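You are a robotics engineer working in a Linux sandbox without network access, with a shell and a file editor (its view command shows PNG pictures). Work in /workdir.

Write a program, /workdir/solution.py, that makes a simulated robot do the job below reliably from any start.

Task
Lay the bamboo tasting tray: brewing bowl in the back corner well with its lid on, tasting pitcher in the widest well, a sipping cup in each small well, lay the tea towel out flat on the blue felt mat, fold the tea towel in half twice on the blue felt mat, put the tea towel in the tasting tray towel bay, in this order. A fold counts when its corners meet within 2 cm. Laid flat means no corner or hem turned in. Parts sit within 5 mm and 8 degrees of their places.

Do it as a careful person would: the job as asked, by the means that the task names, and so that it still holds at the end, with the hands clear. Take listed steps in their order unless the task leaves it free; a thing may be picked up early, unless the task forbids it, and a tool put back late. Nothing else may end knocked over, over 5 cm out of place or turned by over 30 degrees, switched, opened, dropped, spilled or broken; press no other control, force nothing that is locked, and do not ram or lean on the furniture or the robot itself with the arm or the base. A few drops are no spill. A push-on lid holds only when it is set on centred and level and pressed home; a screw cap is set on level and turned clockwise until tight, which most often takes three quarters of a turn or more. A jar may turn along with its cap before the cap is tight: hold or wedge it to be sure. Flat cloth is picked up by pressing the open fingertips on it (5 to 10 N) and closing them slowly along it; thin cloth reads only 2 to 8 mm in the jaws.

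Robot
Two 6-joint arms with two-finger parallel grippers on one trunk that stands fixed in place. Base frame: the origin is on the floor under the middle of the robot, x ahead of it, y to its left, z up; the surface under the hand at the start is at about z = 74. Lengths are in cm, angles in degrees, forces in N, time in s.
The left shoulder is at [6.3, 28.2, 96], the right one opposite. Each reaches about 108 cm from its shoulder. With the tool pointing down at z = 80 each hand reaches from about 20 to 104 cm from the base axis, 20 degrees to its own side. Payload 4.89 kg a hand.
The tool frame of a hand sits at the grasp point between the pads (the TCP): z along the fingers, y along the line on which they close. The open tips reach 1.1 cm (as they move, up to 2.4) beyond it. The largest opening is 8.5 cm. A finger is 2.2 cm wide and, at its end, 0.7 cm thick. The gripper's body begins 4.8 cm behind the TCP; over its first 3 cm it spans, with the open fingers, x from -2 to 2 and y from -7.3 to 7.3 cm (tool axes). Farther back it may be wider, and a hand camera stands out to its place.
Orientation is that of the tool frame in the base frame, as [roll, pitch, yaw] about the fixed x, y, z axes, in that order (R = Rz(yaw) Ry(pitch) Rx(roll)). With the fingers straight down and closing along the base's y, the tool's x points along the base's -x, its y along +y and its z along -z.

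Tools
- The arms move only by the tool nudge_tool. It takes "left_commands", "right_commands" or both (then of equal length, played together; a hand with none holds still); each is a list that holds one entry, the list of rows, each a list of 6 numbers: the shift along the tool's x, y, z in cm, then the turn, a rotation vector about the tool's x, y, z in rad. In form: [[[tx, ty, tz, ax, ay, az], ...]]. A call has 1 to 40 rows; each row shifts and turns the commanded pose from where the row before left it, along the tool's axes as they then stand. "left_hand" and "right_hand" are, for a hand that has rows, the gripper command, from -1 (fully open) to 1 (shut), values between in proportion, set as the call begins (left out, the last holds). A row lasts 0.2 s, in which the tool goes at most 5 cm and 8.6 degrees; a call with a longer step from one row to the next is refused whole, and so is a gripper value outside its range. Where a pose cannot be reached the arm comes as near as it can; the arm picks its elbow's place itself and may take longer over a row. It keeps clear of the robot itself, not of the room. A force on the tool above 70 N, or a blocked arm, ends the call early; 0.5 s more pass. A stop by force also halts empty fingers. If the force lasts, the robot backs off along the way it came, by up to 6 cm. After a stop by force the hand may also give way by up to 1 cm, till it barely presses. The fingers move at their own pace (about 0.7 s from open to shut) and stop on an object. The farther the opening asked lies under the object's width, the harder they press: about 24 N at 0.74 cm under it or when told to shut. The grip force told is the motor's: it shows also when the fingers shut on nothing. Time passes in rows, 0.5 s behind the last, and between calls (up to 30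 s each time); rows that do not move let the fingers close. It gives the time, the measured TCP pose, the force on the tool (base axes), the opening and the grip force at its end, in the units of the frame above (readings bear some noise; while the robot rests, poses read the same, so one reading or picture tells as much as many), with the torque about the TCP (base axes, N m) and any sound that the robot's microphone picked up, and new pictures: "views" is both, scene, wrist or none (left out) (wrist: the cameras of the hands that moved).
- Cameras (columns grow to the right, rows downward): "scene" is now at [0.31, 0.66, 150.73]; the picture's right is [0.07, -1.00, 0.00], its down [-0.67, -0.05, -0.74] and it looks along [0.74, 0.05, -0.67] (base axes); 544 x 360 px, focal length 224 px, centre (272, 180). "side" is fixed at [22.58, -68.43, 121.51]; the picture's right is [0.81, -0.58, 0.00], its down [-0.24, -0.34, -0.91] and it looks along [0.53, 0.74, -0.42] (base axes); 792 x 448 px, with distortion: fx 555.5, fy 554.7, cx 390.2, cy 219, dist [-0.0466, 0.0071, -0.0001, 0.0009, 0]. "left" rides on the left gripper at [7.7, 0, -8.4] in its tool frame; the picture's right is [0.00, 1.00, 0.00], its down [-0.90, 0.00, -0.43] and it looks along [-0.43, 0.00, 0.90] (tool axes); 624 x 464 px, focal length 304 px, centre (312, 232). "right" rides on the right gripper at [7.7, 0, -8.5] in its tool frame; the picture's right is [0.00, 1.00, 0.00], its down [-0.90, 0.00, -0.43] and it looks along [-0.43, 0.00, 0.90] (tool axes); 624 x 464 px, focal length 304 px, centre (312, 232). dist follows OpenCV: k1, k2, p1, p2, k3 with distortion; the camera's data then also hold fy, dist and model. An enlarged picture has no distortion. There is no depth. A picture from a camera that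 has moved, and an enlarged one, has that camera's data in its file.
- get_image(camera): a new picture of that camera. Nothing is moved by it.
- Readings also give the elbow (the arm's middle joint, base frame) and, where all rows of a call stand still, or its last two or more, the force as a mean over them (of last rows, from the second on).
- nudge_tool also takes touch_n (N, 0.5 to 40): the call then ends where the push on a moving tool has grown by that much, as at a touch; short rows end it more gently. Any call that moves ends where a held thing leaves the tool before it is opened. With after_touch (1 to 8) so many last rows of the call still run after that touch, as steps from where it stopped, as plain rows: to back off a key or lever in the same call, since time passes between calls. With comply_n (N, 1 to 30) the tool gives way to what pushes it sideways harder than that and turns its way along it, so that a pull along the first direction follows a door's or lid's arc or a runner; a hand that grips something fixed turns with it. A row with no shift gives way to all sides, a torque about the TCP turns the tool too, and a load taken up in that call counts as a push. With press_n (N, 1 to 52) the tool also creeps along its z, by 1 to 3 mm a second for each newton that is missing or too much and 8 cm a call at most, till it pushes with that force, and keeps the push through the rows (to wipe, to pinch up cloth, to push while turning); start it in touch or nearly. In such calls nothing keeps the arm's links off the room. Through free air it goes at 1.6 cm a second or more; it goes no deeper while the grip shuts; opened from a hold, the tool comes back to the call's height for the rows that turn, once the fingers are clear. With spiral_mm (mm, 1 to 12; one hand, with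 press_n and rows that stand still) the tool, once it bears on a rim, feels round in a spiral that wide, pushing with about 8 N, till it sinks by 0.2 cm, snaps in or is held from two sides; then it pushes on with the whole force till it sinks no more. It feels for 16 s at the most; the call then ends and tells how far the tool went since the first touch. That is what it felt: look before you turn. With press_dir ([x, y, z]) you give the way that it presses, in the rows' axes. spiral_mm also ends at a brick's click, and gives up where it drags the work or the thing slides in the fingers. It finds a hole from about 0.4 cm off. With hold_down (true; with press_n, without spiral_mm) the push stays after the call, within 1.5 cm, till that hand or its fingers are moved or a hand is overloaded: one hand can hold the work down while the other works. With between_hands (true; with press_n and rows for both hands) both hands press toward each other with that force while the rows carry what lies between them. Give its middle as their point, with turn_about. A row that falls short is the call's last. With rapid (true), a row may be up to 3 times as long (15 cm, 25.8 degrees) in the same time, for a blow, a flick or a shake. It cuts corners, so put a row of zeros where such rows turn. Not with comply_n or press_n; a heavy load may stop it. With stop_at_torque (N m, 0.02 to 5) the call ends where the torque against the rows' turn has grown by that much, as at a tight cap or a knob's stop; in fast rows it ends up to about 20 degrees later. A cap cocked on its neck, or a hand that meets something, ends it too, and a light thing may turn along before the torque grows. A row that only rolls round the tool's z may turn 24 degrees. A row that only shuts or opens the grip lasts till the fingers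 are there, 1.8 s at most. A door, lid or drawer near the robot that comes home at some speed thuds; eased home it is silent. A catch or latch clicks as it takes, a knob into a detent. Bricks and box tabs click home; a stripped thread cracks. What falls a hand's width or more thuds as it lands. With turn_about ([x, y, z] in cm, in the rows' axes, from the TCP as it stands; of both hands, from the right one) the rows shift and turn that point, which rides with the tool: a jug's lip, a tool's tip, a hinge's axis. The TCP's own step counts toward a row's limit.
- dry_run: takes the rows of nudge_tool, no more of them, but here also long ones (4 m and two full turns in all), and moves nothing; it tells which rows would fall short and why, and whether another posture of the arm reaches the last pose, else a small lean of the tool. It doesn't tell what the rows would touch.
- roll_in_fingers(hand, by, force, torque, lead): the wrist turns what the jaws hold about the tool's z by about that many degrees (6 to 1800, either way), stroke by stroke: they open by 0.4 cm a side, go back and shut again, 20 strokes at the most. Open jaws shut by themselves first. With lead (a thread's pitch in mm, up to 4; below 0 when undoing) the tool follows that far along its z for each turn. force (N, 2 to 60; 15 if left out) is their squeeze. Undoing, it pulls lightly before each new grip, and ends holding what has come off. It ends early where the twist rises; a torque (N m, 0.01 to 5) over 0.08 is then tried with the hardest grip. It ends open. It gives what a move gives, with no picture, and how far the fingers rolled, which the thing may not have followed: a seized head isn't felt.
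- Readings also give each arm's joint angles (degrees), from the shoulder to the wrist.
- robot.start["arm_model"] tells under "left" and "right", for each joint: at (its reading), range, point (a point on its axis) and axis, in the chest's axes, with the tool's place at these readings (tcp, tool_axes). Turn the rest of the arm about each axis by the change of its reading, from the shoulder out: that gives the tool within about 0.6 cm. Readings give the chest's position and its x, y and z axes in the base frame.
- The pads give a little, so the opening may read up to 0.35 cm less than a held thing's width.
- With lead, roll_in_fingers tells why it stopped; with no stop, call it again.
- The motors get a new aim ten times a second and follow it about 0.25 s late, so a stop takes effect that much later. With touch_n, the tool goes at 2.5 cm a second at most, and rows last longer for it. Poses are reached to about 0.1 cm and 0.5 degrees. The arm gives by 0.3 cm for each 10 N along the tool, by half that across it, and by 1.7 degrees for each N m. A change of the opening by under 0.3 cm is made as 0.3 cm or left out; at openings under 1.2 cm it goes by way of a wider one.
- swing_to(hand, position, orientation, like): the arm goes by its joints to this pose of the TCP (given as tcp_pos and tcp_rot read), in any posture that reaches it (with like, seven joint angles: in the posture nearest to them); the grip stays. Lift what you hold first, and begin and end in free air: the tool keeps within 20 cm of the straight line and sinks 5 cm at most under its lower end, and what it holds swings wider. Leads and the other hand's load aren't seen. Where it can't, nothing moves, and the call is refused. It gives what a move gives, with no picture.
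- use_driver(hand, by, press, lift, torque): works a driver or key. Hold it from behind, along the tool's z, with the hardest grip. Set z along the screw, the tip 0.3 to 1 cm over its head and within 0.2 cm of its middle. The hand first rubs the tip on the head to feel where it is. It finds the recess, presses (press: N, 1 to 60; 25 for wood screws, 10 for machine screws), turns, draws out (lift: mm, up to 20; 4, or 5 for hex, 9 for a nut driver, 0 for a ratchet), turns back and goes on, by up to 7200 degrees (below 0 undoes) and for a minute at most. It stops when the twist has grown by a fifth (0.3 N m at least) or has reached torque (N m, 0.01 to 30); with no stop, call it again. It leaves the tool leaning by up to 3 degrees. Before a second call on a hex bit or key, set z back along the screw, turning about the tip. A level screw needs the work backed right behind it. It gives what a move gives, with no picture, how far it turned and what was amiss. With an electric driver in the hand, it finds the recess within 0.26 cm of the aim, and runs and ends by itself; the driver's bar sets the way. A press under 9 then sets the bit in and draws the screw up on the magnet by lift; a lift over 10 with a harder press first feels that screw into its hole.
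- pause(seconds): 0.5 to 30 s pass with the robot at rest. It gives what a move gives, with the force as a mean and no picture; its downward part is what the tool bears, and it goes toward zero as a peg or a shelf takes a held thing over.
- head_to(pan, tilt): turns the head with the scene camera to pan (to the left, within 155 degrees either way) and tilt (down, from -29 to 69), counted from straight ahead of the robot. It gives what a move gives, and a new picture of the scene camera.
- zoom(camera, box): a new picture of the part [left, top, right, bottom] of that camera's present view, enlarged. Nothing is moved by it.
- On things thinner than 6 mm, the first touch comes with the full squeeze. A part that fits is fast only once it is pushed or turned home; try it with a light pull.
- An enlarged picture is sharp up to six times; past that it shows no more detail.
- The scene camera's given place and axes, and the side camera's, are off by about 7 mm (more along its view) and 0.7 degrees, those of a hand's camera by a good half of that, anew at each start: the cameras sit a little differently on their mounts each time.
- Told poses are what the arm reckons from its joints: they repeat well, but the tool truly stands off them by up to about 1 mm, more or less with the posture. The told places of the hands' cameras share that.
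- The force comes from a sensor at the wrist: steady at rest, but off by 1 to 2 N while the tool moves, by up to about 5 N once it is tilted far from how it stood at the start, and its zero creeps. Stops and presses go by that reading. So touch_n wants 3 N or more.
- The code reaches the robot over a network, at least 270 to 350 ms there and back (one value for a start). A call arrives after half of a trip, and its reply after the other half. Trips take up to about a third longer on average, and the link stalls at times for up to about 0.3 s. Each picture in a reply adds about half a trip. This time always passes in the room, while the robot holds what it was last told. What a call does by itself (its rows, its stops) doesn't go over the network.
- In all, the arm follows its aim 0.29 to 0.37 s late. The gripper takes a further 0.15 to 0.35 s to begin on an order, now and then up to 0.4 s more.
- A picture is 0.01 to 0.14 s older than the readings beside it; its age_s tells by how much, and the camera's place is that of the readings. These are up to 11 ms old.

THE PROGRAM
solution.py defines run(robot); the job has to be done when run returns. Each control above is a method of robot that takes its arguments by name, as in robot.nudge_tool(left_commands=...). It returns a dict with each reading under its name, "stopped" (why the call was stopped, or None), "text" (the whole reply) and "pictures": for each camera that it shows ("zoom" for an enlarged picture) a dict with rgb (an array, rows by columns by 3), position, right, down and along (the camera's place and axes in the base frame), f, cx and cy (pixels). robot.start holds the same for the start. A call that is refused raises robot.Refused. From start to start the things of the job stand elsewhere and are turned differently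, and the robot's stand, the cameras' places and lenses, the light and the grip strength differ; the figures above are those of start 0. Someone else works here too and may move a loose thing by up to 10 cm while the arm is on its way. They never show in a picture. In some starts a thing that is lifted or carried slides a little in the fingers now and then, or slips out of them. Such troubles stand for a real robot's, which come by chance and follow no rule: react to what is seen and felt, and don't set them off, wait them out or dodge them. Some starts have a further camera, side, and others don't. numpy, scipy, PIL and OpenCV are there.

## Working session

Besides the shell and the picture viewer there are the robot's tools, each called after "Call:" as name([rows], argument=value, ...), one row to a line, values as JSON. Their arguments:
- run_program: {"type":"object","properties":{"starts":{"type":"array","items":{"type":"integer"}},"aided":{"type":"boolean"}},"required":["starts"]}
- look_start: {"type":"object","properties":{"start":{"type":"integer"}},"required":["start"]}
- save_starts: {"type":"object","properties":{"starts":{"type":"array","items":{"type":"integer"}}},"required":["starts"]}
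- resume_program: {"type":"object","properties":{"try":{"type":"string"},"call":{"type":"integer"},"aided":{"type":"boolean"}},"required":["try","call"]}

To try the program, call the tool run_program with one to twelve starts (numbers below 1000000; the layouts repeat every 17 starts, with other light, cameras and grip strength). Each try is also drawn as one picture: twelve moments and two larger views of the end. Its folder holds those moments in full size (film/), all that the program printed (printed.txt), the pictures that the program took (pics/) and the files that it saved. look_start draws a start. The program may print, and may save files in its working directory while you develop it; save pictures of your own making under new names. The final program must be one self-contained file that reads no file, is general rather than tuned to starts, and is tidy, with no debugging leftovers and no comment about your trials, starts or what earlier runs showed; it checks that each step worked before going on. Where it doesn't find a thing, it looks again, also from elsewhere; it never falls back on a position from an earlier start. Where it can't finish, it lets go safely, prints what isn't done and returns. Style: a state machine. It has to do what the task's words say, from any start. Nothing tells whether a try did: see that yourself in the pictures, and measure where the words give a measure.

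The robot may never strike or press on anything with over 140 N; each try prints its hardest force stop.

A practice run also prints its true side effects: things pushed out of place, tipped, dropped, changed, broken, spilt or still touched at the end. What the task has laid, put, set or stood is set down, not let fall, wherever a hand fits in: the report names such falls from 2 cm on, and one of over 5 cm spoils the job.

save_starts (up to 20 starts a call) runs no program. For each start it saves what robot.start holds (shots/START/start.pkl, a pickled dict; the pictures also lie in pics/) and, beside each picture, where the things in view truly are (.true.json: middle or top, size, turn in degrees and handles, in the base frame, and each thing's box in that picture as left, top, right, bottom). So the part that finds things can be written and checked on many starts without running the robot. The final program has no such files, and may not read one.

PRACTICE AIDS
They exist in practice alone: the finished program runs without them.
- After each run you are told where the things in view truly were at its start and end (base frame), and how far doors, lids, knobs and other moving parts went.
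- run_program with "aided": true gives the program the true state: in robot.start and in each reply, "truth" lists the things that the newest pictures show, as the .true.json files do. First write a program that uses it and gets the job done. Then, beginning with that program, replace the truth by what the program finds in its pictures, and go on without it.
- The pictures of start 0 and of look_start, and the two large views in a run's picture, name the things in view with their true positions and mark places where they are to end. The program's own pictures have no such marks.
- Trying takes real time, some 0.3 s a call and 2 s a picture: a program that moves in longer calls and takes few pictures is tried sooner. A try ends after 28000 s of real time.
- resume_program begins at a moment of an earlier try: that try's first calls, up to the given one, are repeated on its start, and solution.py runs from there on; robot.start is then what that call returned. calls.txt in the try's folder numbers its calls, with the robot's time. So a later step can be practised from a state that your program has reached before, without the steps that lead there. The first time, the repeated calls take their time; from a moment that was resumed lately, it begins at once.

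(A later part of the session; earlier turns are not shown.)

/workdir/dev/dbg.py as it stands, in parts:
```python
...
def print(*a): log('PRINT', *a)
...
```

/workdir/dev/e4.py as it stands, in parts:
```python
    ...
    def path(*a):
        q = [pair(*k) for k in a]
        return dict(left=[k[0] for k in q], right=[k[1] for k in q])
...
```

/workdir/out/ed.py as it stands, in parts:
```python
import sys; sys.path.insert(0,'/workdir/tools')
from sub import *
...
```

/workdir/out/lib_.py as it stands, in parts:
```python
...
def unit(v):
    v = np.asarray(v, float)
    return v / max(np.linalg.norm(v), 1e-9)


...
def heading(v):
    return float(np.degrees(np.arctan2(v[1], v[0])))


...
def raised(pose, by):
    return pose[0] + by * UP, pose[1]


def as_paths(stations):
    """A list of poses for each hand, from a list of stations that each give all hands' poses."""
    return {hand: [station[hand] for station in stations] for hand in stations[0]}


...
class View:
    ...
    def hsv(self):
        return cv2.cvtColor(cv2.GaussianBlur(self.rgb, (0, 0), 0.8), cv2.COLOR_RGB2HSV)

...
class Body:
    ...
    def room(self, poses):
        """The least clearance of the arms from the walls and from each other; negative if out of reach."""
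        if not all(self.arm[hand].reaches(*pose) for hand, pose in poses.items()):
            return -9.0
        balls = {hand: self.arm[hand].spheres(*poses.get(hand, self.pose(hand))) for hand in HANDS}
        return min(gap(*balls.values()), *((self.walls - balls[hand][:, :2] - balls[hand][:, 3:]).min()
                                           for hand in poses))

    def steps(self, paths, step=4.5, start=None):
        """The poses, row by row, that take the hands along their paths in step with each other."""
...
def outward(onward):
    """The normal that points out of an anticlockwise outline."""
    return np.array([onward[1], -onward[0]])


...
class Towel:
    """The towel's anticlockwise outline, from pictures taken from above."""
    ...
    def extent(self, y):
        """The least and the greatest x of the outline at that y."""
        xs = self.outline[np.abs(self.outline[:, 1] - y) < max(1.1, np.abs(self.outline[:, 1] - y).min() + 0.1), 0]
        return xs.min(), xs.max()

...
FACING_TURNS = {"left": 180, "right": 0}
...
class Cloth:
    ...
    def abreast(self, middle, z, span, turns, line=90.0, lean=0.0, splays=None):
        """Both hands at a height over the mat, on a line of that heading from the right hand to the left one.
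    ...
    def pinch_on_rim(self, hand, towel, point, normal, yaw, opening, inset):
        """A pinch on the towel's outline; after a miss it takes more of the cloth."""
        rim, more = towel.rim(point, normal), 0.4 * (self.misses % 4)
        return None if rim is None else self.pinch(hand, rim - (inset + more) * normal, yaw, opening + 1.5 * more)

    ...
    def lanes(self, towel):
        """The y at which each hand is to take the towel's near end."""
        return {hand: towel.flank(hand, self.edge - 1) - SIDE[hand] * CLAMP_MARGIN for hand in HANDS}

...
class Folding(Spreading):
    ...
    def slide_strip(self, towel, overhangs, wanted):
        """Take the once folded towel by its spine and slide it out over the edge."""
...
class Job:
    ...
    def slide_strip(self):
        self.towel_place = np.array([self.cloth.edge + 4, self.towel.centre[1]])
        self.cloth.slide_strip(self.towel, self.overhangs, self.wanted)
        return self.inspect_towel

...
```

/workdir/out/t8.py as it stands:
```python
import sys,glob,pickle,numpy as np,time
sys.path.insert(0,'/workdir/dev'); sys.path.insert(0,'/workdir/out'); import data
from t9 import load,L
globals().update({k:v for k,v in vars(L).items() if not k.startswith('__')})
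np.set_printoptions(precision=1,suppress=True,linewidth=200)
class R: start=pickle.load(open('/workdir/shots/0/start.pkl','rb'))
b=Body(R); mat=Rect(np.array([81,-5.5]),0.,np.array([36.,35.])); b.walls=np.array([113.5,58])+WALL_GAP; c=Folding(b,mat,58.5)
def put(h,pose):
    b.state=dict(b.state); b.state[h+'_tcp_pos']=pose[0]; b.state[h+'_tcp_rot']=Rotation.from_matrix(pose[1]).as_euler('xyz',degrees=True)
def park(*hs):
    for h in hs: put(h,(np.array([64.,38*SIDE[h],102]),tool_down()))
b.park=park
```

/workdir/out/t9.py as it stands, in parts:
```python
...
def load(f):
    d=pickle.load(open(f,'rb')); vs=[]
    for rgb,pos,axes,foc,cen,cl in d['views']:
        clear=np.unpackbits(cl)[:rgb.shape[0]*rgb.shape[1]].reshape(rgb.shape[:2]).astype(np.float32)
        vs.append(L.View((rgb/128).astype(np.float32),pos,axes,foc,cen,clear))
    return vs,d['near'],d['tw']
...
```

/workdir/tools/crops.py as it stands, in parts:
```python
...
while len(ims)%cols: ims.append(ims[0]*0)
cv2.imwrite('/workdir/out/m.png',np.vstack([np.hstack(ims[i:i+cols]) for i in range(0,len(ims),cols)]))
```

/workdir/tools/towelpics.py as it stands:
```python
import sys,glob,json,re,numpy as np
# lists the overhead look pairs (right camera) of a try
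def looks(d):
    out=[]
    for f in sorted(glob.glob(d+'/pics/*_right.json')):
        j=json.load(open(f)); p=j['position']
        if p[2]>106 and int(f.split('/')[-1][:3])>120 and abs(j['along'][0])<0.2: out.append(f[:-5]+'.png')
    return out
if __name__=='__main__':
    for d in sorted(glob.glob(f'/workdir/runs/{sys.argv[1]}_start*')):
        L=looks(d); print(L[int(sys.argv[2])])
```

Call:
run_program(starts=[122,123,124,125,126,127,128,129,130,131,132,133])

```text
start 122: the program ran to its end; ended at 673 s after 335 calls; force stops 0; side effects: none; picture: runs/048_start122/film.png
truly, at the start (base frame, cm): bamboo tasting tray middle [72.8, 36.4, 75.1], turned -96.0 degrees; brewing bowl middle [94.2, 49.5, 76.4], turned -22.0 degrees; tasting pitcher middle [92.6, 27.2, 76.4], turned -4.0 degrees; sipping cup middle [91.0, 15.9, 75.4], turned 3.0 degrees; sipping cup middle [103.6, 7.7, 75.4], turned -34.0 degrees; brewing bowl lid middle [95.3, 38.0, 75.3], turned -14.0 degrees; tea towel middle [77.4, -31.9, 75.4], its own corners [[80.0, -33.5, 74.1], [85.5, -37.3, 74.1], [72.6, -39.1, 74.1], [66.9, -22.2, 74.7]], 37% lying open; blue felt mat top [81.0, -5.5, 74.4], turned -90.0 degrees; tasting tray towel bay top [72.1, 29.6, 74.6], turned -96.0 degrees
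truly, at the end (base frame, cm): bamboo tasting tray middle [72.7, 36.4, 75.1], turned -96.0 degrees; brewing bowl middle [79.0, 49.4, 77.7], turned -22.0 degrees; tasting pitcher middle [78.3, 42.7, 77.7], turned -4.0 degrees; sipping cup middle [69.1, 50.5, 76.7], turned 3.0 degrees; sipping cup middle [68.6, 43.7, 76.7], turned 56.0 degrees; brewing bowl lid middle [78.9, 49.4, 80.8], turned -15.0 degrees; tea towel middle [72.1, 29.5, 75.0], its own corners [[64.2, 24.2, 75.1], [64.1, 24.4, 75.1], [64.0, 24.3, 74.9], [64.5, 23.9, 74.7]], 26% lying open; blue felt mat top [81.0, -5.5, 74.4], turned -90.0 degrees; tasting tray towel bay top [72.0, 29.6, 74.6], turned -96.0 degrees; bamboo size sign middle [74.0, -56.0, 80.9], turned -85.0 degrees; folded green t-shirt middle [74.3, -55.7, 77.1], turned -89.0 degrees; folded green t-shirt middle [75.4, -56.4, 75.0], turned -91.0 degrees; lacquer tray middle [94.5, -55.0, 74.6], turned -90.0 degrees
Done.

start 123: the program ran to its end; ended at 620 s after 309 calls; force stops 0; side effects: none; picture: runs/048_start123/film.png
truly, at the start (base frame, cm): bamboo tasting tray middle [71.6, 35.5, 75.1], turned -88.0 degrees; brewing bowl middle [101.4, 36.8, 76.4], turned -3.0 degrees; tasting pitcher middle [87.8, 26.3, 76.4], turned 12.0 degrees; sipping cup middle [91.0, 16.3, 75.4], turned 5.0 degrees; sipping cup middle [96.4, 24.9, 75.4], turned -22.0 degrees; brewing bowl lid middle [91.4, 40.0, 75.3], turned 3.0 degrees; tea towel middle [77.4, -31.9, 75.4], its own corners [[80.0, -33.5, 74.1], [85.5, -37.3, 74.1], [72.6, -39.1, 74.1], [66.9, -22.2, 74.7]], 37% lying open; blue felt mat top [81.0, -5.5, 74.4], turned -90.0 degrees; tasting tray towel bay top [71.8, 28.7, 74.6], turned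 -88.0 degrees
truly, at the end (base frame, cm): bamboo tasting tray middle [71.5, 35.5, 75.1], turned -88.0 degrees; brewing bowl middle [76.0, 49.2, 77.7], turned 42.0 degrees; tasting pitcher middle [76.1, 42.5, 77.7], turned -1.0 degrees; sipping cup middle [66.2, 42.1, 76.7], turned 5.0 degrees; sipping cup middle [66.0, 48.9, 76.7], turned -6.0 degrees; brewing bowl lid middle [75.8, 49.2, 80.8], turned 2.0 degrees; tea towel middle [71.7, 28.5, 75.0], its own corners [[64.7, 21.8, 75.0], [64.7, 22.2, 74.8], [64.7, 22.2, 74.7], [65.7, 21.8, 75.3]], 26% lying open; blue felt mat top [81.0, -5.5, 74.4], turned -90.0 degrees; tasting tray towel bay top [71.7, 28.7, 74.6], turned -88.0 degrees; bamboo size sign middle [74.0, -56.0, 80.9], turned -85.0 degrees; folded green t-shirt middle [74.3, -55.7, 77.1], turned -89.0 degrees; folded green t-shirt middle [75.4, -56.4, 75.0], turned -91.0 degrees; lacquer tray middle [94.5, -55.0, 74.6], turned -90.0 degrees
Done.

start 124: the program ran to its end; ended at 633 s after 323 calls; force stops 0; side effects: none; picture: runs/048_start124/film.png
truly, at the start (base frame, cm): bamboo tasting tray middle [73.3, 36.4, 75.1], turned -94.0 degrees; brewing bowl middle [97.3, 47.7, 76.4], turned 16.0 degrees; tasting pitcher middle [94.0, 28.0, 76.4], turned 0.0 degrees; sipping cup middle [91.6, 17.1, 75.4], turned 4.0 degrees; sipping cup middle [100.4, 19.0, 75.4], turned 5.0 degrees; brewing bowl lid middle [97.5, 35.9, 75.3], turned 3.0 degrees; tea towel middle [77.4, -31.9, 75.4], its own corners [[80.0, -33.5, 74.1], [85.5, -37.3, 74.1], [72.6, -39.1, 74.1], [66.9, -22.2, 74.7]], 37% lying open; blue felt mat top [81.0, -5.5, 74.4], turned -90.0 degrees; tasting tray towel bay top [72.8, 29.6, 74.6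], turned -94.0 degrees; bamboo size sign middle [74.0, -56.0, 80.9], turned -85.0 degrees; folded green t-shirt middle [74.3, -55.7, 77.1], turned -89.0 degrees; folded green t-shirt middle [75.4, -56.4, 75.0], turned -91.0 degrees
truly, at the end (base frame, cm): bamboo tasting tray middle [73.3, 36.4, 75.1], turned -94.0 degrees; brewing bowl middle [79.2, 49.6, 77.7], turned 33.0 degrees; tasting pitcher middle [78.7, 43.0, 77.7], turned -4.0 degrees; sipping cup middle [69.3, 50.3, 76.7], turned 3.0 degrees; sipping cup middle [68.8, 43.6, 76.7], turned 81.0 degrees; brewing bowl lid middle [79.2, 49.7, 80.8], turned 18.0 degrees; tea towel middle [72.8, 30.0, 75.1], its own corners [[65.9, 23.3, 75.0], [66.1, 23.5, 74.9], [66.2, 23.4, 74.7], [66.7, 23.3, 75.2]], 25% lying open; blue felt mat top [81.0, -5.5, 74.4], turned -90.0 degrees; tasting tray towel bay top [72.8, 29.6, 74.6], turned -94.0 degrees; bamboo size sign middle [74.0, -56.0, 80.9], turned -85.0 degrees; folded green t-shirt middle [74.3, -55.7, 77.1], turned -89.0 degrees; folded green t-shirt middle [75.4, -56.4, 75.0], turned -91.0 degrees; lacquer tray middle [94.5, -55.0, 74.6], turned -90.0 degrees
Done.

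start 125: the program ran to its end; ended at 620 s after 298 calls; force stops 0; side effects: none; picture: runs/048_start125/film.png
truly, at the start (base frame, cm): bamboo tasting tray middle [72.8, 34.3, 75.1], turned -91.0 degrees; brewing bowl middle [97.0, 44.5, 76.4], turned -24.0 degrees; tasting pitcher middle [93.6, 26.7, 76.4], turned 4.0 degrees; sipping cup middle [89.1, 18.6, 75.4], turned -23.0 degrees; sipping cup middle [103.5, 18.4, 75.4], turned -5.0 degrees; brewing bowl lid middle [95.8, 35.2, 75.3], turned 4.0 degrees; tea towel middle [77.4, -31.9, 75.4], its own corners [[80.0, -33.5, 74.1], [85.5, -37.3, 74.1], [72.6, -39.1, 74.1], [66.9, -22.2, 74.7]], 37% lying open; blue felt mat top [81.0, -5.5, 74.4], turned -90.0 degrees; tasting tray towel bay top [72.6, 27.5, 74.6], turned -91.0 degrees
truly, at the end (base frame, cm): bamboo tasting tray middle [72.8, 34.3, 75.1], turned -91.0 degrees; brewing bowl middle [78.3, 47.7, 77.7], turned -9.0 degrees; tasting pitcher middle [78.0, 41.1, 77.7], turned 0.0 degrees; sipping cup middle [68.1, 47.9, 76.7], turned -19.0 degrees; sipping cup middle [67.9, 41.1, 76.7], turned 63.0 degrees; brewing bowl lid middle [78.3, 47.7, 80.8], turned 18.0 degrees; tea towel middle [73.2, 27.7, 75.1], its own corners [[66.1, 20.8, 75.1], [67.1, 21.0, 75.1], [67.1, 21.0, 74.7], [67.0, 21.0, 75.7]], 25% lying open; blue felt mat top [81.0, -5.5, 74.4], turned -90.0 degrees; tasting tray towel bay top [72.6, 27.5, 74.6], turned -91.0 degrees; bamboo size sign middle [74.0, -56.0, 80.9], turned -85.0 degrees; folded green t-shirt middle [74.3, -55.7, 77.1], turned -89.0 degrees; folded green t-shirt middle [75.4, -56.4, 75.0], turned -91.0 degrees; lacquer tray middle [94.5, -55.0, 74.6], turned -90.0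 degrees
Done.

start 126: the program ran to its end; ended at 608 s after 305 calls; force stops 0; side effects: none; picture: runs/048_start126/film.png
truly, at the start (base frame, cm): bamboo tasting tray middle [74.0, 35.4, 75.1], turned -88.0 degrees; brewing bowl middle [92.3, 44.0, 76.4], turned 4.0 degrees; tasting pitcher middle [91.5, 27.5, 76.4], turned -6.0 degrees; sipping cup middle [90.3, 15.4, 75.4], turned -2.0 degrees; sipping cup middle [104.9, 16.1, 75.4], turned 22.0 degrees; brewing bowl lid middle [94.0, 35.7, 75.3], turned -6.0 degrees; tea towel middle [77.4, -31.9, 75.4], its own corners [[80.0, -33.5, 74.1], [85.5, -37.3, 74.1], [72.6, -39.1, 74.1], [66.9, -22.2, 74.7]], 37% lying open; blue felt mat top [81.0, -5.5, 74.4], turned -90.0 degrees; tasting tray towel bay top [74.2, 28.6, 74.6], turned -88.0 degrees
truly, at the end (base frame, cm): bamboo tasting tray middle [74.0, 35.3, 75.1], turned -89.0 degrees; brewing bowl middle [78.6, 49.1, 77.7], turned -11.0 degrees; tasting pitcher middle [78.8, 42.3, 77.7], turned 1.0 degrees; sipping cup middle [68.5, 48.8, 76.7], turned -2.0 degrees; sipping cup middle [68.8, 42.1, 76.7], turned 110.0 degrees; brewing bowl lid middle [78.4, 49.1, 80.8], turned -7.0 degrees; tea towel middle [74.4, 28.4, 75.0], its own corners [[67.4, 21.8, 75.0], [67.5, 22.0, 74.9], [67.4, 22.0, 74.7], [68.4, 21.9, 75.3]], 26% lying open; blue felt mat top [81.0, -5.5, 74.4], turned -90.0 degrees; tasting tray towel bay top [74.1, 28.5, 74.6], turned -89.0 degrees; bamboo size sign middle [74.0, -56.0, 80.9], turned -85.0 degrees; folded green t-shirt middle [74.3, -55.7, 77.1], turned -89.0 degrees; folded green t-shirt middle [75.4, -56.4, 75.0], turned -91.0 degrees; lacquer tray middle [94.5, -55.0, 74.6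], turned -90.0 degrees
slide_strip: no free way for the arm
Done.

start 127: the program ran to its end; ended at 634 s after 312 calls; force stops 0; side effects: none; picture: runs/048_start127/film.png
truly, at the start (base frame, cm): bamboo tasting tray middle [74.0, 32.0, 75.1], turned -90.0 degrees; brewing bowl middle [96.0, 47.1, 76.4], turned -3.0 degrees; tasting pitcher middle [91.9, 27.1, 76.4], turned -2.0 degrees; sipping cup middle [91.3, 14.8, 75.4], turned -3.0 degrees; sipping cup middle [100.4, 12.9, 75.4], turned 26.0 degrees; brewing bowl lid middle [92.5, 35.7, 75.3], turned 27.0 degrees; tea towel middle [77.4, -31.9, 75.4], its own corners [[80.0, -33.5, 74.1], [85.5, -37.3, 74.1], [72.6, -39.1, 74.1], [66.9, -22.2, 74.7]], 37% lying open; blue felt mat top [81.0, -5.5, 74.4], turned -90.0 degrees; tasting tray towel bay top [74.0, 25.2, 74.6], turned -90.0 degrees; bamboo size sign middle [74.0, -56.0, 80.9], turned -85.0 degrees; folded green t-shirt middle [74.3, -55.7, 77.1], turned -89.0 degrees; folded green t-shirt middle [75.4, -56.4, 75.0], turned -91.0 degrees
truly, at the end (base frame, cm): bamboo tasting tray middle [74.0, 32.0, 75.1], turned -90.0 degrees; brewing bowl middle [78.9, 45.5, 77.7], turned -3.0 degrees; tasting pitcher middle [78.9, 38.8, 77.7], turned 0.0 degrees; sipping cup middle [69.0, 45.6, 76.7], turned -17.0 degrees; sipping cup middle [68.9, 38.8, 76.7], turned 101.0 degrees; brewing bowl lid middle [78.8, 45.4, 80.8], turned -3.0 degrees; tea towel middle [74.3, 25.1, 75.0], its own corners [[66.7, 19.0, 74.9], [67.5, 18.9, 74.9], [67.4, 18.7, 74.7], [67.1, 18.9, 75.2]], 26% lying open; blue felt mat top [81.0, -5.5, 74.4], turned -90.0 degrees; tasting tray towel bay top [74.0, 25.2, 74.6], turned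 -90.0 degrees; bamboo size sign middle [74.0, -56.0, 80.9], turned -85.0 degrees; folded green t-shirt middle [74.3, -55.7, 77.1], turned -89.0 degrees; folded green t-shirt middle [75.4, -56.4, 75.0], turned -91.0 degrees; lacquer tray middle [94.5, -55.0, 74.6], turned -90.0 degrees
Done.

start 128: the program ran to its end; ended at 597 s after 302 calls; force stops 0; side effects: none; picture: runs/048_start128/film.png
truly, at the start (base frame, cm): bamboo tasting tray middle [74.6, 33.8, 75.1], turned -89.0 degrees; brewing bowl middle [97.5, 47.7, 76.4], turned -1.0 degrees; tasting pitcher middle [94.3, 27.3, 76.4], turned -4.0 degrees; sipping cup middle [91.3, 14.4, 75.4], turned -11.0 degrees; sipping cup middle [101.4, 19.7, 75.4], turned -2.0 degrees; brewing bowl lid middle [91.2, 39.7, 75.3], turned 1.0 degrees; tea towel middle [77.4, -31.9, 75.4], its own corners [[80.0, -33.5, 74.1], [85.5, -37.3, 74.1], [72.6, -39.1, 74.1], [66.9, -22.2, 74.7]], 37% lying open; blue felt mat top [81.0, -5.5, 74.4], turned -90.0 degrees; tasting tray towel bay top [74.7, 27.0, 74.6], turned -89.0 degrees; bamboo size sign middle [74.0, -56.0, 80.9], turned -85.0 degrees; folded green t-shirt middle [74.3, -55.7, 77.1], turned -89.0 degrees; folded green t-shirt middle [75.4, -56.4, 75.0], turned -91.0 degrees
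truly, at the end (base frame, cm): bamboo tasting tray middle [74.6, 33.8, 75.1], turned -89.0 degrees; brewing bowl middle [79.1, 47.6, 77.7], turned 14.0 degrees; tasting pitcher middle [79.3, 40.7, 77.7], turned 2.0 degrees; sipping cup middle [69.1, 47.2, 76.7], turned -10.0 degrees; sipping cup middle [69.3, 40.5, 76.7], turned 43.0 degrees; brewing bowl lid middle [79.1, 47.6, 80.8], turned -30.0 degrees; tea towel middle [75.1, 27.2, 75.1], its own corners [[68.6, 20.2, 75.2], [68.9, 20.3, 75.1], [68.7, 20.2, 74.7], [69.3, 20.2, 75.5]], 25% lying open; blue felt mat top [81.0, -5.5, 74.4], turned -90.0 degrees; tasting tray towel bay top [74.7, 27.0, 74.6], turned -89.0 degrees; bamboo size sign middle [74.0, -56.0, 80.9], turned -85.0 degrees; folded green t-shirt middle [74.3, -55.7, 77.1], turned -89.0 degrees; folded green t-shirt middle [75.4, -56.4, 75.0], turned -91.0 degrees; lacquer tray middle [94.5, -55.0, 74.6], turned -90.0 degrees
Done.

start 129: the program ran to its end; ended at 656 s after 317 calls; force stops 0; side effects: none; picture: runs/048_start129/film.png
truly, at the start (base frame, cm): bamboo tasting tray middle [72.3, 32.0, 75.1], turned -94.0 degrees; brewing bowl middle [94.5, 45.7, 76.4], turned 5.0 degrees; tasting pitcher middle [90.5, 24.4, 76.4], turned -9.0 degrees; sipping cup middle [89.6, 16.9, 75.4], turned -2.0 degrees; sipping cup middle [99.0, 15.8, 75.4], turned 11.0 degrees; brewing bowl lid middle [96.7, 35.4, 75.3], turned -15.0 degrees; tea towel middle [77.4, -31.9, 75.4], its own corners [[80.0, -33.5, 74.1], [85.5, -37.3, 74.1], [72.6, -39.1, 74.1], [66.9, -22.2, 74.7]], 37% lying open; blue felt mat top [81.0, -5.5, 74.4], turned -90.0 degrees; tasting tray towel bay top [71.8, 25.2, 74.6], turned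 -94.0 degrees; bamboo size sign middle [74.0, -56.0, 80.9], turned -85.0 degrees; folded green t-shirt middle [74.3, -55.7, 77.1], turned -89.0 degrees
truly, at the end (base frame, cm): bamboo tasting tray middle [72.2, 32.0, 75.1], turned -94.0 degrees; brewing bowl middle [78.1, 45.1, 77.7], turned 4.0 degrees; tasting pitcher middle [77.7, 38.4, 77.7], turned -1.0 degrees; sipping cup middle [68.2, 46.0, 76.7], turned -33.0 degrees; sipping cup middle [67.7, 39.4, 76.7], turned 101.0 degrees; brewing bowl lid middle [78.0, 45.2, 80.8], turned 0.0 degrees; tea towel middle [72.8, 25.6, 75.1], its own corners [[65.2, 19.3, 74.7], [66.4, 19.0, 74.8], [66.6, 18.9, 74.7], [65.5, 19.3, 75.3]], 26% lying open; blue felt mat top [81.0, -5.5, 74.4], turned -90.0 degrees; tasting tray towel bay top [71.7, 25.2, 74.6], turned -94.0 degrees; bamboo size sign middle [74.0, -56.0, 80.9], turned -85.0 degrees; folded green t-shirt middle [74.3, -55.7, 77.1], turned -89.0 degrees; folded green t-shirt middle [75.4, -56.4, 75.0], turned -91.0 degrees; lacquer tray middle [94.5, -55.0, 74.6], turned -90.0 degrees
Done.

start 130: the program ran to its end; ended at 625 s after 298 calls; force stops 0; side effects: none; picture: runs/048_start130/film.png
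truly, at the start (base frame, cm): bamboo tasting tray middle [73.4, 36.6, 75.1], turned -89.0 degrees; brewing bowl middle [98.4, 43.9, 76.4], turned 2.0 degrees; tasting pitcher middle [94.1, 27.2, 76.4], turned -5.0 degrees; sipping cup middle [90.1, 15.4, 75.4], turned -16.0 degrees; sipping cup middle [102.1, 9.8, 75.4], turned -13.0 degrees; brewing bowl lid middle [90.5, 35.5, 75.3], turned 1.0 degrees; tea towel middle [77.4, -31.9, 75.4], its own corners [[80.0, -33.5, 74.1], [85.5, -37.3, 74.1], [72.6, -39.1, 74.1], [66.9, -22.2, 74.7]], 37% lying open; blue felt mat top [81.0, -5.5, 74.4], turned -90.0 degrees; tasting tray towel bay top [73.6, 29.8, 74.6], turned -89.0 degrees; bamboo size sign middle [74.0, -56.0, 80.9], turned -85.0 degrees
truly, at the end (base frame, cm): bamboo tasting tray middle [73.4, 36.6, 75.1], turned -89.0 degrees; brewing bowl middle [78.1, 50.3, 77.7], turned 17.0 degrees; tasting pitcher middle [78.2, 43.6, 77.7], turned 2.0 degrees; sipping cup middle [68.2, 50.2, 76.7], turned -16.0 degrees; sipping cup middle [68.3, 43.3, 76.7], turned 46.0 degrees; brewing bowl lid middle [78.0, 50.3, 80.8], turned -15.0 degrees; tea towel middle [74.0, 29.8, 75.1], its own corners [[66.8, 23.3, 75.2], [67.8, 23.2, 75.3], [67.6, 23.2, 75.0], [67.7, 23.4, 75.8]], 25% lying open; blue felt mat top [81.0, -5.5, 74.4], turned -90.0 degrees; tasting tray towel bay top [73.6, 29.8, 74.6], turned -89.0 degrees; bamboo size sign middle [74.0, -56.0, 80.9], turned -85.0 degrees; folded green t-shirt middle [74.3, -55.7, 77.1], turned -89.0 degrees; folded green t-shirt middle [75.4, -56.4, 75.0], turned -91.0 degrees; lacquer tray middle [94.5, -55.0, 74.6], turned -90.0 degrees
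Done.

start 131: the program ran to its end; ended at 671 s after 329 calls; force stops 0; side effects: none; picture: runs/048_start131/film.png
truly, at the start (base frame, cm): bamboo tasting tray middle [74.0, 30.4, 75.1], turned -93.0 degrees; brewing bowl middle [97.6, 45.5, 76.4], turned 23.0 degrees; tasting pitcher middle [90.8, 27.0, 76.4], turned 7.0 degrees; sipping cup middle [90.7, 15.9, 75.4], turned 9.0 degrees; sipping cup middle [101.3, 6.0, 75.4], turned 34.0 degrees; brewing bowl lid middle [95.9, 34.7, 75.3], turned 1.0 degrees; tea towel middle [77.4, -31.9, 75.4], its own corners [[80.0, -33.5, 74.1], [85.5, -37.3, 74.1], [72.6, -39.1, 74.1], [66.9, -22.2, 74.7]], 37% lying open; blue felt mat top [81.0, -5.5, 74.4], turned -90.0 degrees; tasting tray towel bay top [73.6, 23.7, 74.6], turned -93.0 degrees; bamboo size sign middle [74.0, -56.0, 80.9], turned -85.0 degrees
truly, at the end (base frame, cm): bamboo tasting tray middle [73.9, 30.4, 75.1], turned -93.0 degrees; brewing bowl middle [79.6, 44.0, 77.7], turned 38.0 degrees; tasting pitcher middle [79.3, 37.1, 77.7], turned -4.0 degrees; sipping cup middle [69.6, 44.3, 76.7], turned 9.0 degrees; sipping cup middle [69.3, 37.5, 76.7], turned 123.0 degrees; brewing bowl lid middle [79.7, 43.9, 80.8], turned 1.0 degrees; tea towel middle [73.6, 24.3, 75.1], its own corners [[66.6, 17.5, 75.0], [67.0, 17.8, 74.9], [66.8, 17.6, 74.7], [67.3, 17.6, 75.4]], 25% lying open; blue felt mat top [81.0, -5.5, 74.4], turned -90.0 degrees; tasting tray towel bay top [73.6, 23.6, 74.6], turned -93.0 degrees; bamboo size sign middle [74.0, -56.0, 80.9], turned -85.0 degrees; folded green t-shirt middle [74.3, -55.7, 77.1], turned -89.0 degrees; folded green t-shirt middle [75.4, -56.4, 75.0], turned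 -91.0 degrees; lacquer tray middle [94.5, -55.0, 74.6], turned -90.0 degrees
Done.

start 132: the program ran to its end; ended at 622 s after 308 calls; force stops 0; side effects: none; picture: runs/048_start132/film.png
truly, at the start (base frame, cm): bamboo tasting tray middle [73.9, 32.3, 75.1], turned -85.0 degrees; brewing bowl middle [92.6, 45.8, 76.4], turned 20.0 degrees; tasting pitcher middle [90.8, 25.4, 76.4], turned 8.0 degrees; sipping cup middle [91.0, 14.0, 75.4], turned 32.0 degrees; sipping cup middle [99.7, 19.5, 75.4], turned -18.0 degrees; brewing bowl lid middle [94.6, 36.0, 75.3], turned -13.0 degrees; tea towel middle [77.4, -31.9, 75.4], its own corners [[80.0, -33.5, 74.1], [85.5, -37.3, 74.1], [72.6, -39.1, 74.1], [66.9, -22.2, 74.7]], 37% lying open; blue felt mat top [81.0, -5.5, 74.4], turned -90.0 degrees; tasting tray towel bay top [74.4, 25.5, 74.6], turned -85.0 degrees
truly, at the end (base frame, cm): bamboo tasting tray middle [73.8, 32.3, 75.1], turned -86.0 degrees; brewing bowl middle [77.8, 46.2, 77.7], turned 18.0 degrees; tasting pitcher middle [78.2, 39.4, 77.7], turned 6.0 degrees; sipping cup middle [67.8, 45.4, 76.7], turned 31.0 degrees; sipping cup middle [68.2, 38.7, 76.7], turned 27.0 degrees; brewing bowl lid middle [77.7, 46.2, 80.8], turned -13.0 degrees; tea towel middle [73.9, 25.2, 75.0], its own corners [[67.3, 18.3, 75.0], [67.5, 18.1, 74.9], [67.4, 17.9, 74.7], [68.0, 18.4, 75.5]], 26% lying open; blue felt mat top [81.0, -5.5, 74.4], turned -90.0 degrees; tasting tray towel bay top [74.4, 25.5, 74.6], turned -86.0 degrees; bamboo size sign middle [74.0, -56.0, 80.9], turned -85.0 degrees; folded green t-shirt middle [74.3, -55.7, 77.1], turned -89.0 degrees; folded green t-shirt middle [75.4, -56.4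, 75.0], turned -91.0 degrees; lacquer tray middle [94.5, -55.0, 74.6], turned -90.0 degrees
Done.

start 133: the program ran to its end; ended at 626 s after 305 calls; force stops 0; side effects: none; picture: runs/048_start133/film.png
truly, at the start (base frame, cm): bamboo tasting tray middle [72.4, 36.4, 75.1], turned -92.0 degrees; brewing bowl middle [93.6, 48.6, 76.4], turned 34.0 degrees; tasting pitcher middle [94.4, 27.0, 76.4], turned 0.0 degrees; sipping cup middle [88.9, 19.9, 75.4], turned -2.0 degrees; sipping cup middle [101.8, 10.7, 75.4], turned 26.0 degrees; brewing bowl lid middle [96.1, 37.6, 75.3], turned 14.0 degrees; tea towel middle [77.4, -31.9, 75.4], its own corners [[80.0, -33.5, 74.1], [85.5, -37.3, 74.1], [72.6, -39.1, 74.1], [66.9, -22.2, 74.7]], 37% lying open; blue felt mat top [81.0, -5.5, 74.4], turned -90.0 degrees; tasting tray towel bay top [72.1, 29.6, 74.6], turned -92.0 degrees
truly, at the end (base frame, cm): bamboo tasting tray middle [72.4, 36.4, 75.1], turned -92.0 degrees; brewing bowl middle [77.8, 49.9, 77.7], turned 34.0 degrees; tasting pitcher middle [77.6, 43.1, 77.7], turned 1.0 degrees; sipping cup middle [68.0, 50.3, 76.7], turned -17.0 degrees; sipping cup middle [67.7, 43.4, 76.7], turned 96.0 degrees; brewing bowl lid middle [77.8, 49.9, 80.8], turned 29.0 degrees; tea towel middle [71.6, 30.1, 75.0], its own corners [[64.4, 23.5, 74.9], [65.0, 23.7, 74.9], [64.9, 23.5, 74.7], [64.5, 23.6, 75.2]], 26% lying open; blue felt mat top [81.0, -5.5, 74.4], turned -90.0 degrees; tasting tray towel bay top [72.1, 29.6, 74.6], turned -92.0 degrees; bamboo size sign middle [74.0, -56.0, 80.9], turned -85.0 degrees; folded green t-shirt middle [74.3, -55.7, 77.1], turned -89.0 degrees; folded green t-shirt middle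 [75.4, -56.4, 75.0], turned -91.0 degrees; lacquer tray middle [94.5, -55.0, 74.6], turned -90.0 degrees
Done.
```

```bash
cd /workdir && cat > tools/parts.py <<'EOF'
import numpy as np,sys
# parts.py "tray x y yaw | bowl x y | pitcher x y yaw | cup x y | cup x y | lid x y" per line on stdin
for l in sys.stdin:
    v=list(map(float,l.split())); s=int(v[0]); c=np.array(v[1:3]); a=np.radians(v[3]+90); A=np.array([[np.cos(a),np.sin(a)],[-np.sin(a),np.cos(a)]])
    P=[v[4:6],v[6:8],v[9:11],v[11:13],v[13:15]]; loc=[(np.array(p)-c)@A.T for p in P]
    W=[[(5,13.5)],[(5,6.8)],[(-5,13.5),(-5,6.8)],[(-5,13.5),(-5,6.8)],[(5,13.5)]]
    print(s,[round(float(min(np.linalg.norm(p-w) for w in ws)),2) for p,ws in zip(loc,W)],'spout',v[8]-v[3]-90)
EOF
python tools/parts.py <<'EOF'
122 72.7 36.4 -96 79.0 49.4 78.3 42.7 -4 69.1 50.5 68.6 43.7 78.9 49.4
123 71.5 35.5 -88 76.0 49.2 76.1 42.5 -1 66.2 42.1 66.0 48.9 75.8 49.2
124 73.3 36.4 -94 79.2 49.6 78.7 43.0 -4 69.3 50.3 68.8 43.6 79.2 49.7
125 72.8 34.3 -91 78.3 47.7 78.0 41.1 0 68.1 47.9 67.9 41.1 78.3 47.7
126 74.0 35.3 -89 78.6 49.1 78.8 42.3 1 68.5 48.8 68.8 42.1 78.4 49.1
127 74.0 32.0 -90 78.9 45.5 78.9 38.8 0 69.0 45.6 68.9 38.8 78.8 45.4
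128 74.6 33.8 -89 79.1 47.6 79.3 40.7 2 69.1 47.2 69.3 40.5 79.1 47.6
129 72.2 32.0 -94 78.1 45.1 77.7 38.4 -1 68.2 46.0 67.7 39.4 78.0 45.2
130 73.4 36.6 -89 78.1 50.3 78.2 43.6 2 68.2 50.2 68.3 43.3 78.0 50.3
131 73.9 30.4 -93 79.6 44.0 79.3 37.1 -4 69.6 44.3 69.3 37.5 79.7 43.9
132 73.8 32.3 -86 77.8 46.2 78.2 39.4 6 67.8 45.4 68.2 38.7 77.7 46.2
133 72.4 36.4 -92 77.8 49.9 77.6 43.1 1 68.0 50.3 67.7 43.4 77.8 49.9
EOF
cat > tools/stages.py <<'EOF'
import sys,glob,os; sys.path.insert(0,'/workdir/tools')
from towelpics import looks
import cv2,numpy as np
# stages.py RUN [starts]: one row per start, all overhead looks of the right camera
rows=[]
for d in sorted(glob.glob(f'/workdir/runs/{sys.argv[1]}_start*')):
    if sys.argv[2:] and d.split('start')[1] not in sys.argv[2:]: continue
    ims=[]
    for f in looks(d)[1:]:
        im=cv2.imread(f); hsv=cv2.cvtColor(im,cv2.COLOR_BGR2HSV)
        m=(((hsv[...,0]<10)|(hsv[...,0]>172))&(hsv[...,1]>90)&(hsv[...,2]>60)).astype(np.uint8)
        n,l,s,c=cv2.connectedComponentsWithStats(m); k=1+np.argmax(s[1:,4]); x,y,w,hh=s[k,:4]; h=max(w,hh)//2+8; x+=w//2; y+=hh//2
        im=cv2.copyMakeBorder(im,h,h,h,h,cv2.BORDER_CONSTANT); ims.append(cv2.resize(im[y:y+2*h,x:x+2*h],(112,112),interpolation=cv2.INTER_AREA))
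    ims=(ims+[ims[0]*0]*8)[:8]; r=np.hstack(ims); cv2.putText(r,d.split('start')[1],(2,12),0,.45,(0,255,255)); rows.append(r)
if len(rows)%2: rows.append(rows[0]*0)
cv2.imwrite('/workdir/out/m.png',np.hstack([np.vstack(rows[:len(rows)//2]),np.vstack(rows[len(rows)//2:])]))
EOF
python tools/stages.py 048; awk '$2>440 && $2<520 {printf "%s:%s:%s ", $1,$2,substr($4,1,3)}' runs/048_start126/calls.txt
```

```text
122 [0.13, 0.1, 0.16, 0.16, 0.21] spout 2.0
123 [0.04, 0.16, 0.07, 0.09, 0.23] spout -3.0
124 [0.09, 0.18, 0.1, 0.07, 0.18] spout 0.0
125 [0.27, 0.12, 0.07, 0.09, 0.27] spout 1.0
126 [0.27, 0.14, 0.28, 0.12, 0.42] spout 0.0
127 [0.1, 0.1, 0.1, 0.1, 0.22] spout 0.0
128 [0.34, 0.18, 0.27, 0.18, 0.34] spout 1.0
129 [0.03, 0.05, 0.19, 0.27, 0.15] spout 3.0
130 [0.13, 0.14, 0.19, 0.02, 0.2] spout 1.0
131 [0.38, 0.18, 0.16, 0.06, 0.3] spout -1.0
132 [0.1, 0.12, 0.07, 0.14, 0.17] spout 2.0
133 [0.19, 0.09, 0.27, 0.07, 0.19] spout 3.0
230:442.6:nud 231:442.9:get 232:443.4:get 233:446.4:nud 234:448.0:nud 235:450.1:nud 236:451.4:nud 237:454.7:nud 238:456.6:nud 239:459.1:nud 240:462.6:nud 241:462.9:get 242:463.4:get 243:465.8:nud 244:466.1:get 245:466.6:get 246:468.9:nud 247:469.3:dry 248:471.8:nud 249:477.0:nud 250:479.1:nud 251:484.1:nud 252:490.6:nud 253:490.9:get 254:491.3:get 255:496.4:nud 256:498.1:nud 257:501.5:nud 258:506.3:nud 259:509.4:nud 260:509.7:get 261:511.9:nud 262:512.2:get 263:514.3:nud 264:514.6:get 265:516.7:nud 266:517.2:get 
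```

View /workdir/out/m.png

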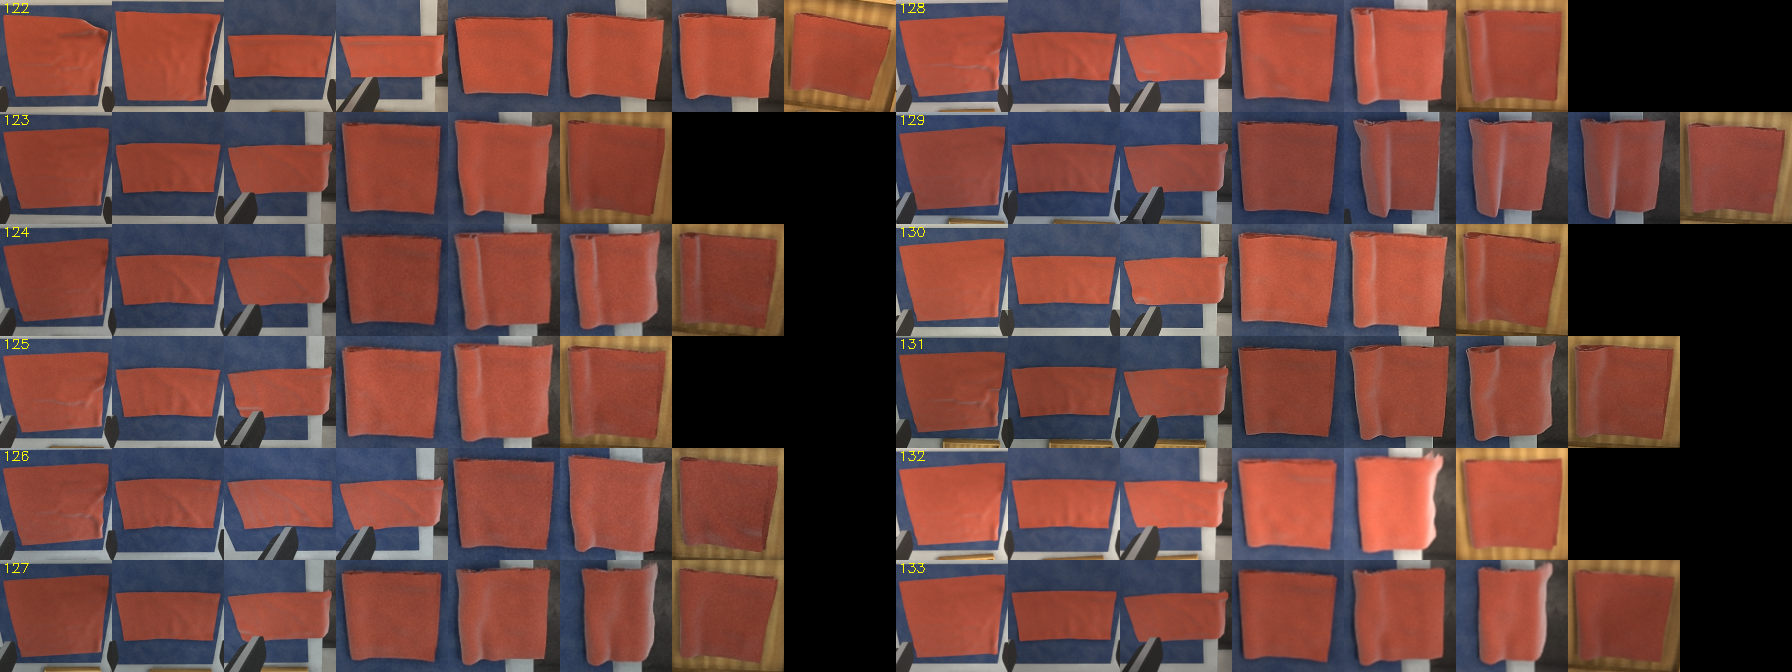

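```bash
cd /workdir && awk '$2>405 && $2<445 {printf "%s:%s:%s ", $1,$2,substr($4,1,3)}' runs/048_start126/calls.txt; echo; python - <<'EOF'
import glob,json
for f in sorted(glob.glob('/workdir/runs/048_start126/pics/2[4-7]*.json')):
    j=json.load(open(f)); print(f[-14:],[round(x,1) for x in j['position']])
EOF
cat > out/t42.py <<'EOF'
import sys; sys.path.insert(0,'/workdir/out')
from t8 import *
import os
def run(f):
    vs,near,tw=load(f); t=Towel(vs,near)
    for h,p in c.abreast(np.array([min(near[0],81)-2,near[1]]),26.6,22.,FACING_TURNS).items(): put(h,p)
    _, far, near, _ = t.quad; along=unit(far-near)
    P={hand: c.pinch_on_rim(hand, t, point, -outward(along), heading(along), 3.0, 0.6) for hand, point in (("left", near + 1.9 * along), ("right", far - 1.9 * along))}
    ov=np.mean([c.edge-t.extent(y)[0] for y in c.lanes(t).values()]); by=np.array([ov-3.4,0,0])
    up={h:raised(p.pose,5) for h,p in P.items()}; dn={h:raised(p.pose,1) for h,p in P.items()}
    st=b.steps(as_paths([up])); 
    print(f[-36:-20],[p.point for p in P.values()],'yaw %.1f'%heading(along),'way %.1f up %.1f down %.1f end %.1f'%(min(b.room(s) for s in st),b.room(up),b.room(dn),b.room({h:(p[0]+by,p[1]) for h,p in dn.items()})))
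for f in sorted(glob.glob('/workdir/runs/04[127]_start*/d_*slide_strip.pkl')): run(f)
EOF
python out/t42.py 2>&1 | cut -c1-170 | sed 's/array//g'
```

```text
217:409.2:nud 218:411.1:nud 219:413.6:nud 220:417.3:nud 221:417.6:get 222:418.1:get 223:421.5:nud 224:424.8:nud 225:429.6:nud 226:429.9:get 227:430.4:get 228:433.9:nud 229:437.0:nud 230:442.6:nud 231:442.9:get 232:443.4:get 
/241_left.json [79.1, 13.5, 111.7]
242_right.json [79.0, -24.1, 111.8]
/244_left.json [78.0, 13.8, 89.9]
245_right.json [79.4, -9.6, 90.0]
/259_left.json [79.0, 13.3, 111.8]
260_right.json [79.0, -23.9, 112.0]
/264_left.json [60.5, 12.5, 111.7]
265_right.json [60.7, -24.8, 112.0]
/270_left.json [59.6, 0.3, 90.0]
271_right.json [81.4, 0.7, 89.2]
uns/041_start0/d [([66.5,  0.2]), ([90.5,  0.5])] yaw 0.9 way 0.8 up 1.3 down 1.3 end 1.6
uns/041_start1/d [([65.8,  0.5]), ([91.5,  0.2])] yaw -0.9 way 1.7 up 2.3 down 2.3 end 2.5
ns/041_start10/d [([66.7,  0.1]), ([90.2,  0.5])] yaw 1.4 way 1.0 up 1.6 down 1.6 end 1.9
ns/041_start11/d [([65.5,  0.4]), ([91.4,  0.4])] yaw 0.1 way 1.8 up 2.4 down 2.4 end 2.6
uns/041_start2/d [([66.8,  0.3]), ([90.3,  0.6])] yaw 0.8 way 0.5 up 0.8 down 0.8 end 1.1
uns/041_start3/d [([65.5,  0.7]), ([91.4,  0.9])] yaw 0.4 way 1.7 up 2.4 down 2.4 end 2.6
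uns/041_start4/d [([66.8,  0.4]), ([90.6,  0.8])] yaw 1.6 way 0.7 up 1.1 down 1.1 end 1.4
uns/041_start5/d [([66.2,  0.6]), ([91.9,  0.6])] yaw 0.0 way 1.6 up 2.1 down 2.1 end 2.4
uns/041_start6/d [([67. ,  0.3]), ([90.5,  0.7])] yaw 1.3 way 0.4 up 0.8 down 0.8 end 1.1
uns/041_start7/d [([65.8,  0.4]), ([91.3,  0.3])] yaw -0.0 way 1.5 up 2.1 down 2.1 end 2.3
uns/041_start8/d [([66.8,  0.4]), ([90.3,  0.6])] yaw 0.7 way 0.5 up 0.9 down 0.9 end 1.2
uns/041_start9/d [([65.8,  0.4]), ([91.7,  0.4])] yaw 0.1 way 1.8 up 2.3 down 2.3 end 2.6
ns/042_start17/d [([65.5,  0.3]), ([91.5,  0.2])] yaw 0.1 way 1.9 up 2.5 down 2.5 end 2.7
ns/042_start18/d [([65.6,  0.4]), ([91.4,  0.5])] yaw 0.2 way 1.7 up 2.2 down 2.2 end 2.5
ns/042_start19/d [([65.6,  0.4]), ([91.7,  0.4])] yaw 0.0 way 2.0 up 2.6 down 2.6 end 2.9
ns/042_start20/d [([66. ,  0.6]), ([91.8,  0.9])] yaw 0.8 way 1.1 up 1.5 down 1.5 end 1.8
ns/042_start21/d [([66.2,  0.3]), ([90.1,  0.6])] yaw 1.4 way 1.4 up 2.1 down 2.1 end 2.4
ns/042_start22/d [([65.7,  0.5]), ([91.6,  0.5])] yaw 0.1 way 1.7 up 2.3 down 2.3 end 2.5
ns/042_start23/d [([66.7, -0.1]), ([90.2,  0.4])] yaw 1.9 way 1.0 up 1.6 down 1.6 end 1.9
ns/042_start25/d [([67. ,  0.2]), ([90.6,  0.6])] yaw 1.3 way 0.6 up 1.0 down 1.0 end 1.3
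ns/042_start26/d [([65.5,  0.2]), ([91.5,  0.1])] yaw -0.2 way 1.8 up 2.4 down 2.4 end 2.7
ns/042_start27/d [([65.5,  0.4]), ([91.2,  0.3])] yaw 0.5 way 2.2 up 2.9 down 2.9 end 3.2
ns/042_start28/d [([65.6,  0.3]), ([91.5,  0.3])] yaw 0.1 way 1.8 up 2.4 down 2.4 end 2.6
uns/047_start0/d [([65.6,  0.4]), ([91.6,  0.2])] yaw 0.0 way 1.9 up 2.5 down 2.5 end 2.7
uns/047_start1/d [([65.4,  0.2]), ([91.4,  0.1])] yaw 0.2 way 1.9 up 2.5 down 2.5 end 2.8
ns/047_start10/d [([65.3,  0.4]), ([91.5,  0.3])] yaw 0.2 way 2.0 up 2.6 down 2.6 end 2.9
ns/047_start11/d [([66.5,  0. ]), ([90.2,  0.7])] yaw 1.8 way 0.4 up 0.9 down 0.9 end 1.2
uns/047_start2/d [([65.7,  0.5]), ([91.4,  0.3])] yaw -0.4 way 1.7 up 2.2 down 2.2 end 2.5
uns/047_start3/d [([65.4,  0.4]), ([91.6,  0.4])] yaw 0.1 way 2.0 up 2.7 down 2.7 end 2.9
uns/047_start4/d [([65.9,  0.7]), ([91.6,  0.8])] yaw 0.3 way 1.7 up 2.2 down 2.2 end 2.5
uns/047_start5/d [([66.1,  0.6]), ([91.7,  0.3])] yaw -0.6 way 1.7 up 2.2 down 2.2 end 2.5
uns/047_start6/d [([66.7,  0.3]), ([90.2,  0.9])] yaw 1.5 way 0.3 up 0.8 down 0.8 end 1.1
uns/047_start7/d [([65.7,  0.2]), ([91.6,  0.3])] yaw 0.1 way 1.7 up 2.3 down 2.3 end 2.6
uns/047_start8/d [([65.8,  0.5]), ([91.5,  0.4])] yaw -0.4 way 1.6 up 2.2 down 2.2 end 2.5
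uns/047_start9/d [([65.9,  0.5]), ([91.6,  0.5])] yaw -0.2 way 1.7 up 2.2 down 2.2 end 2.5
```

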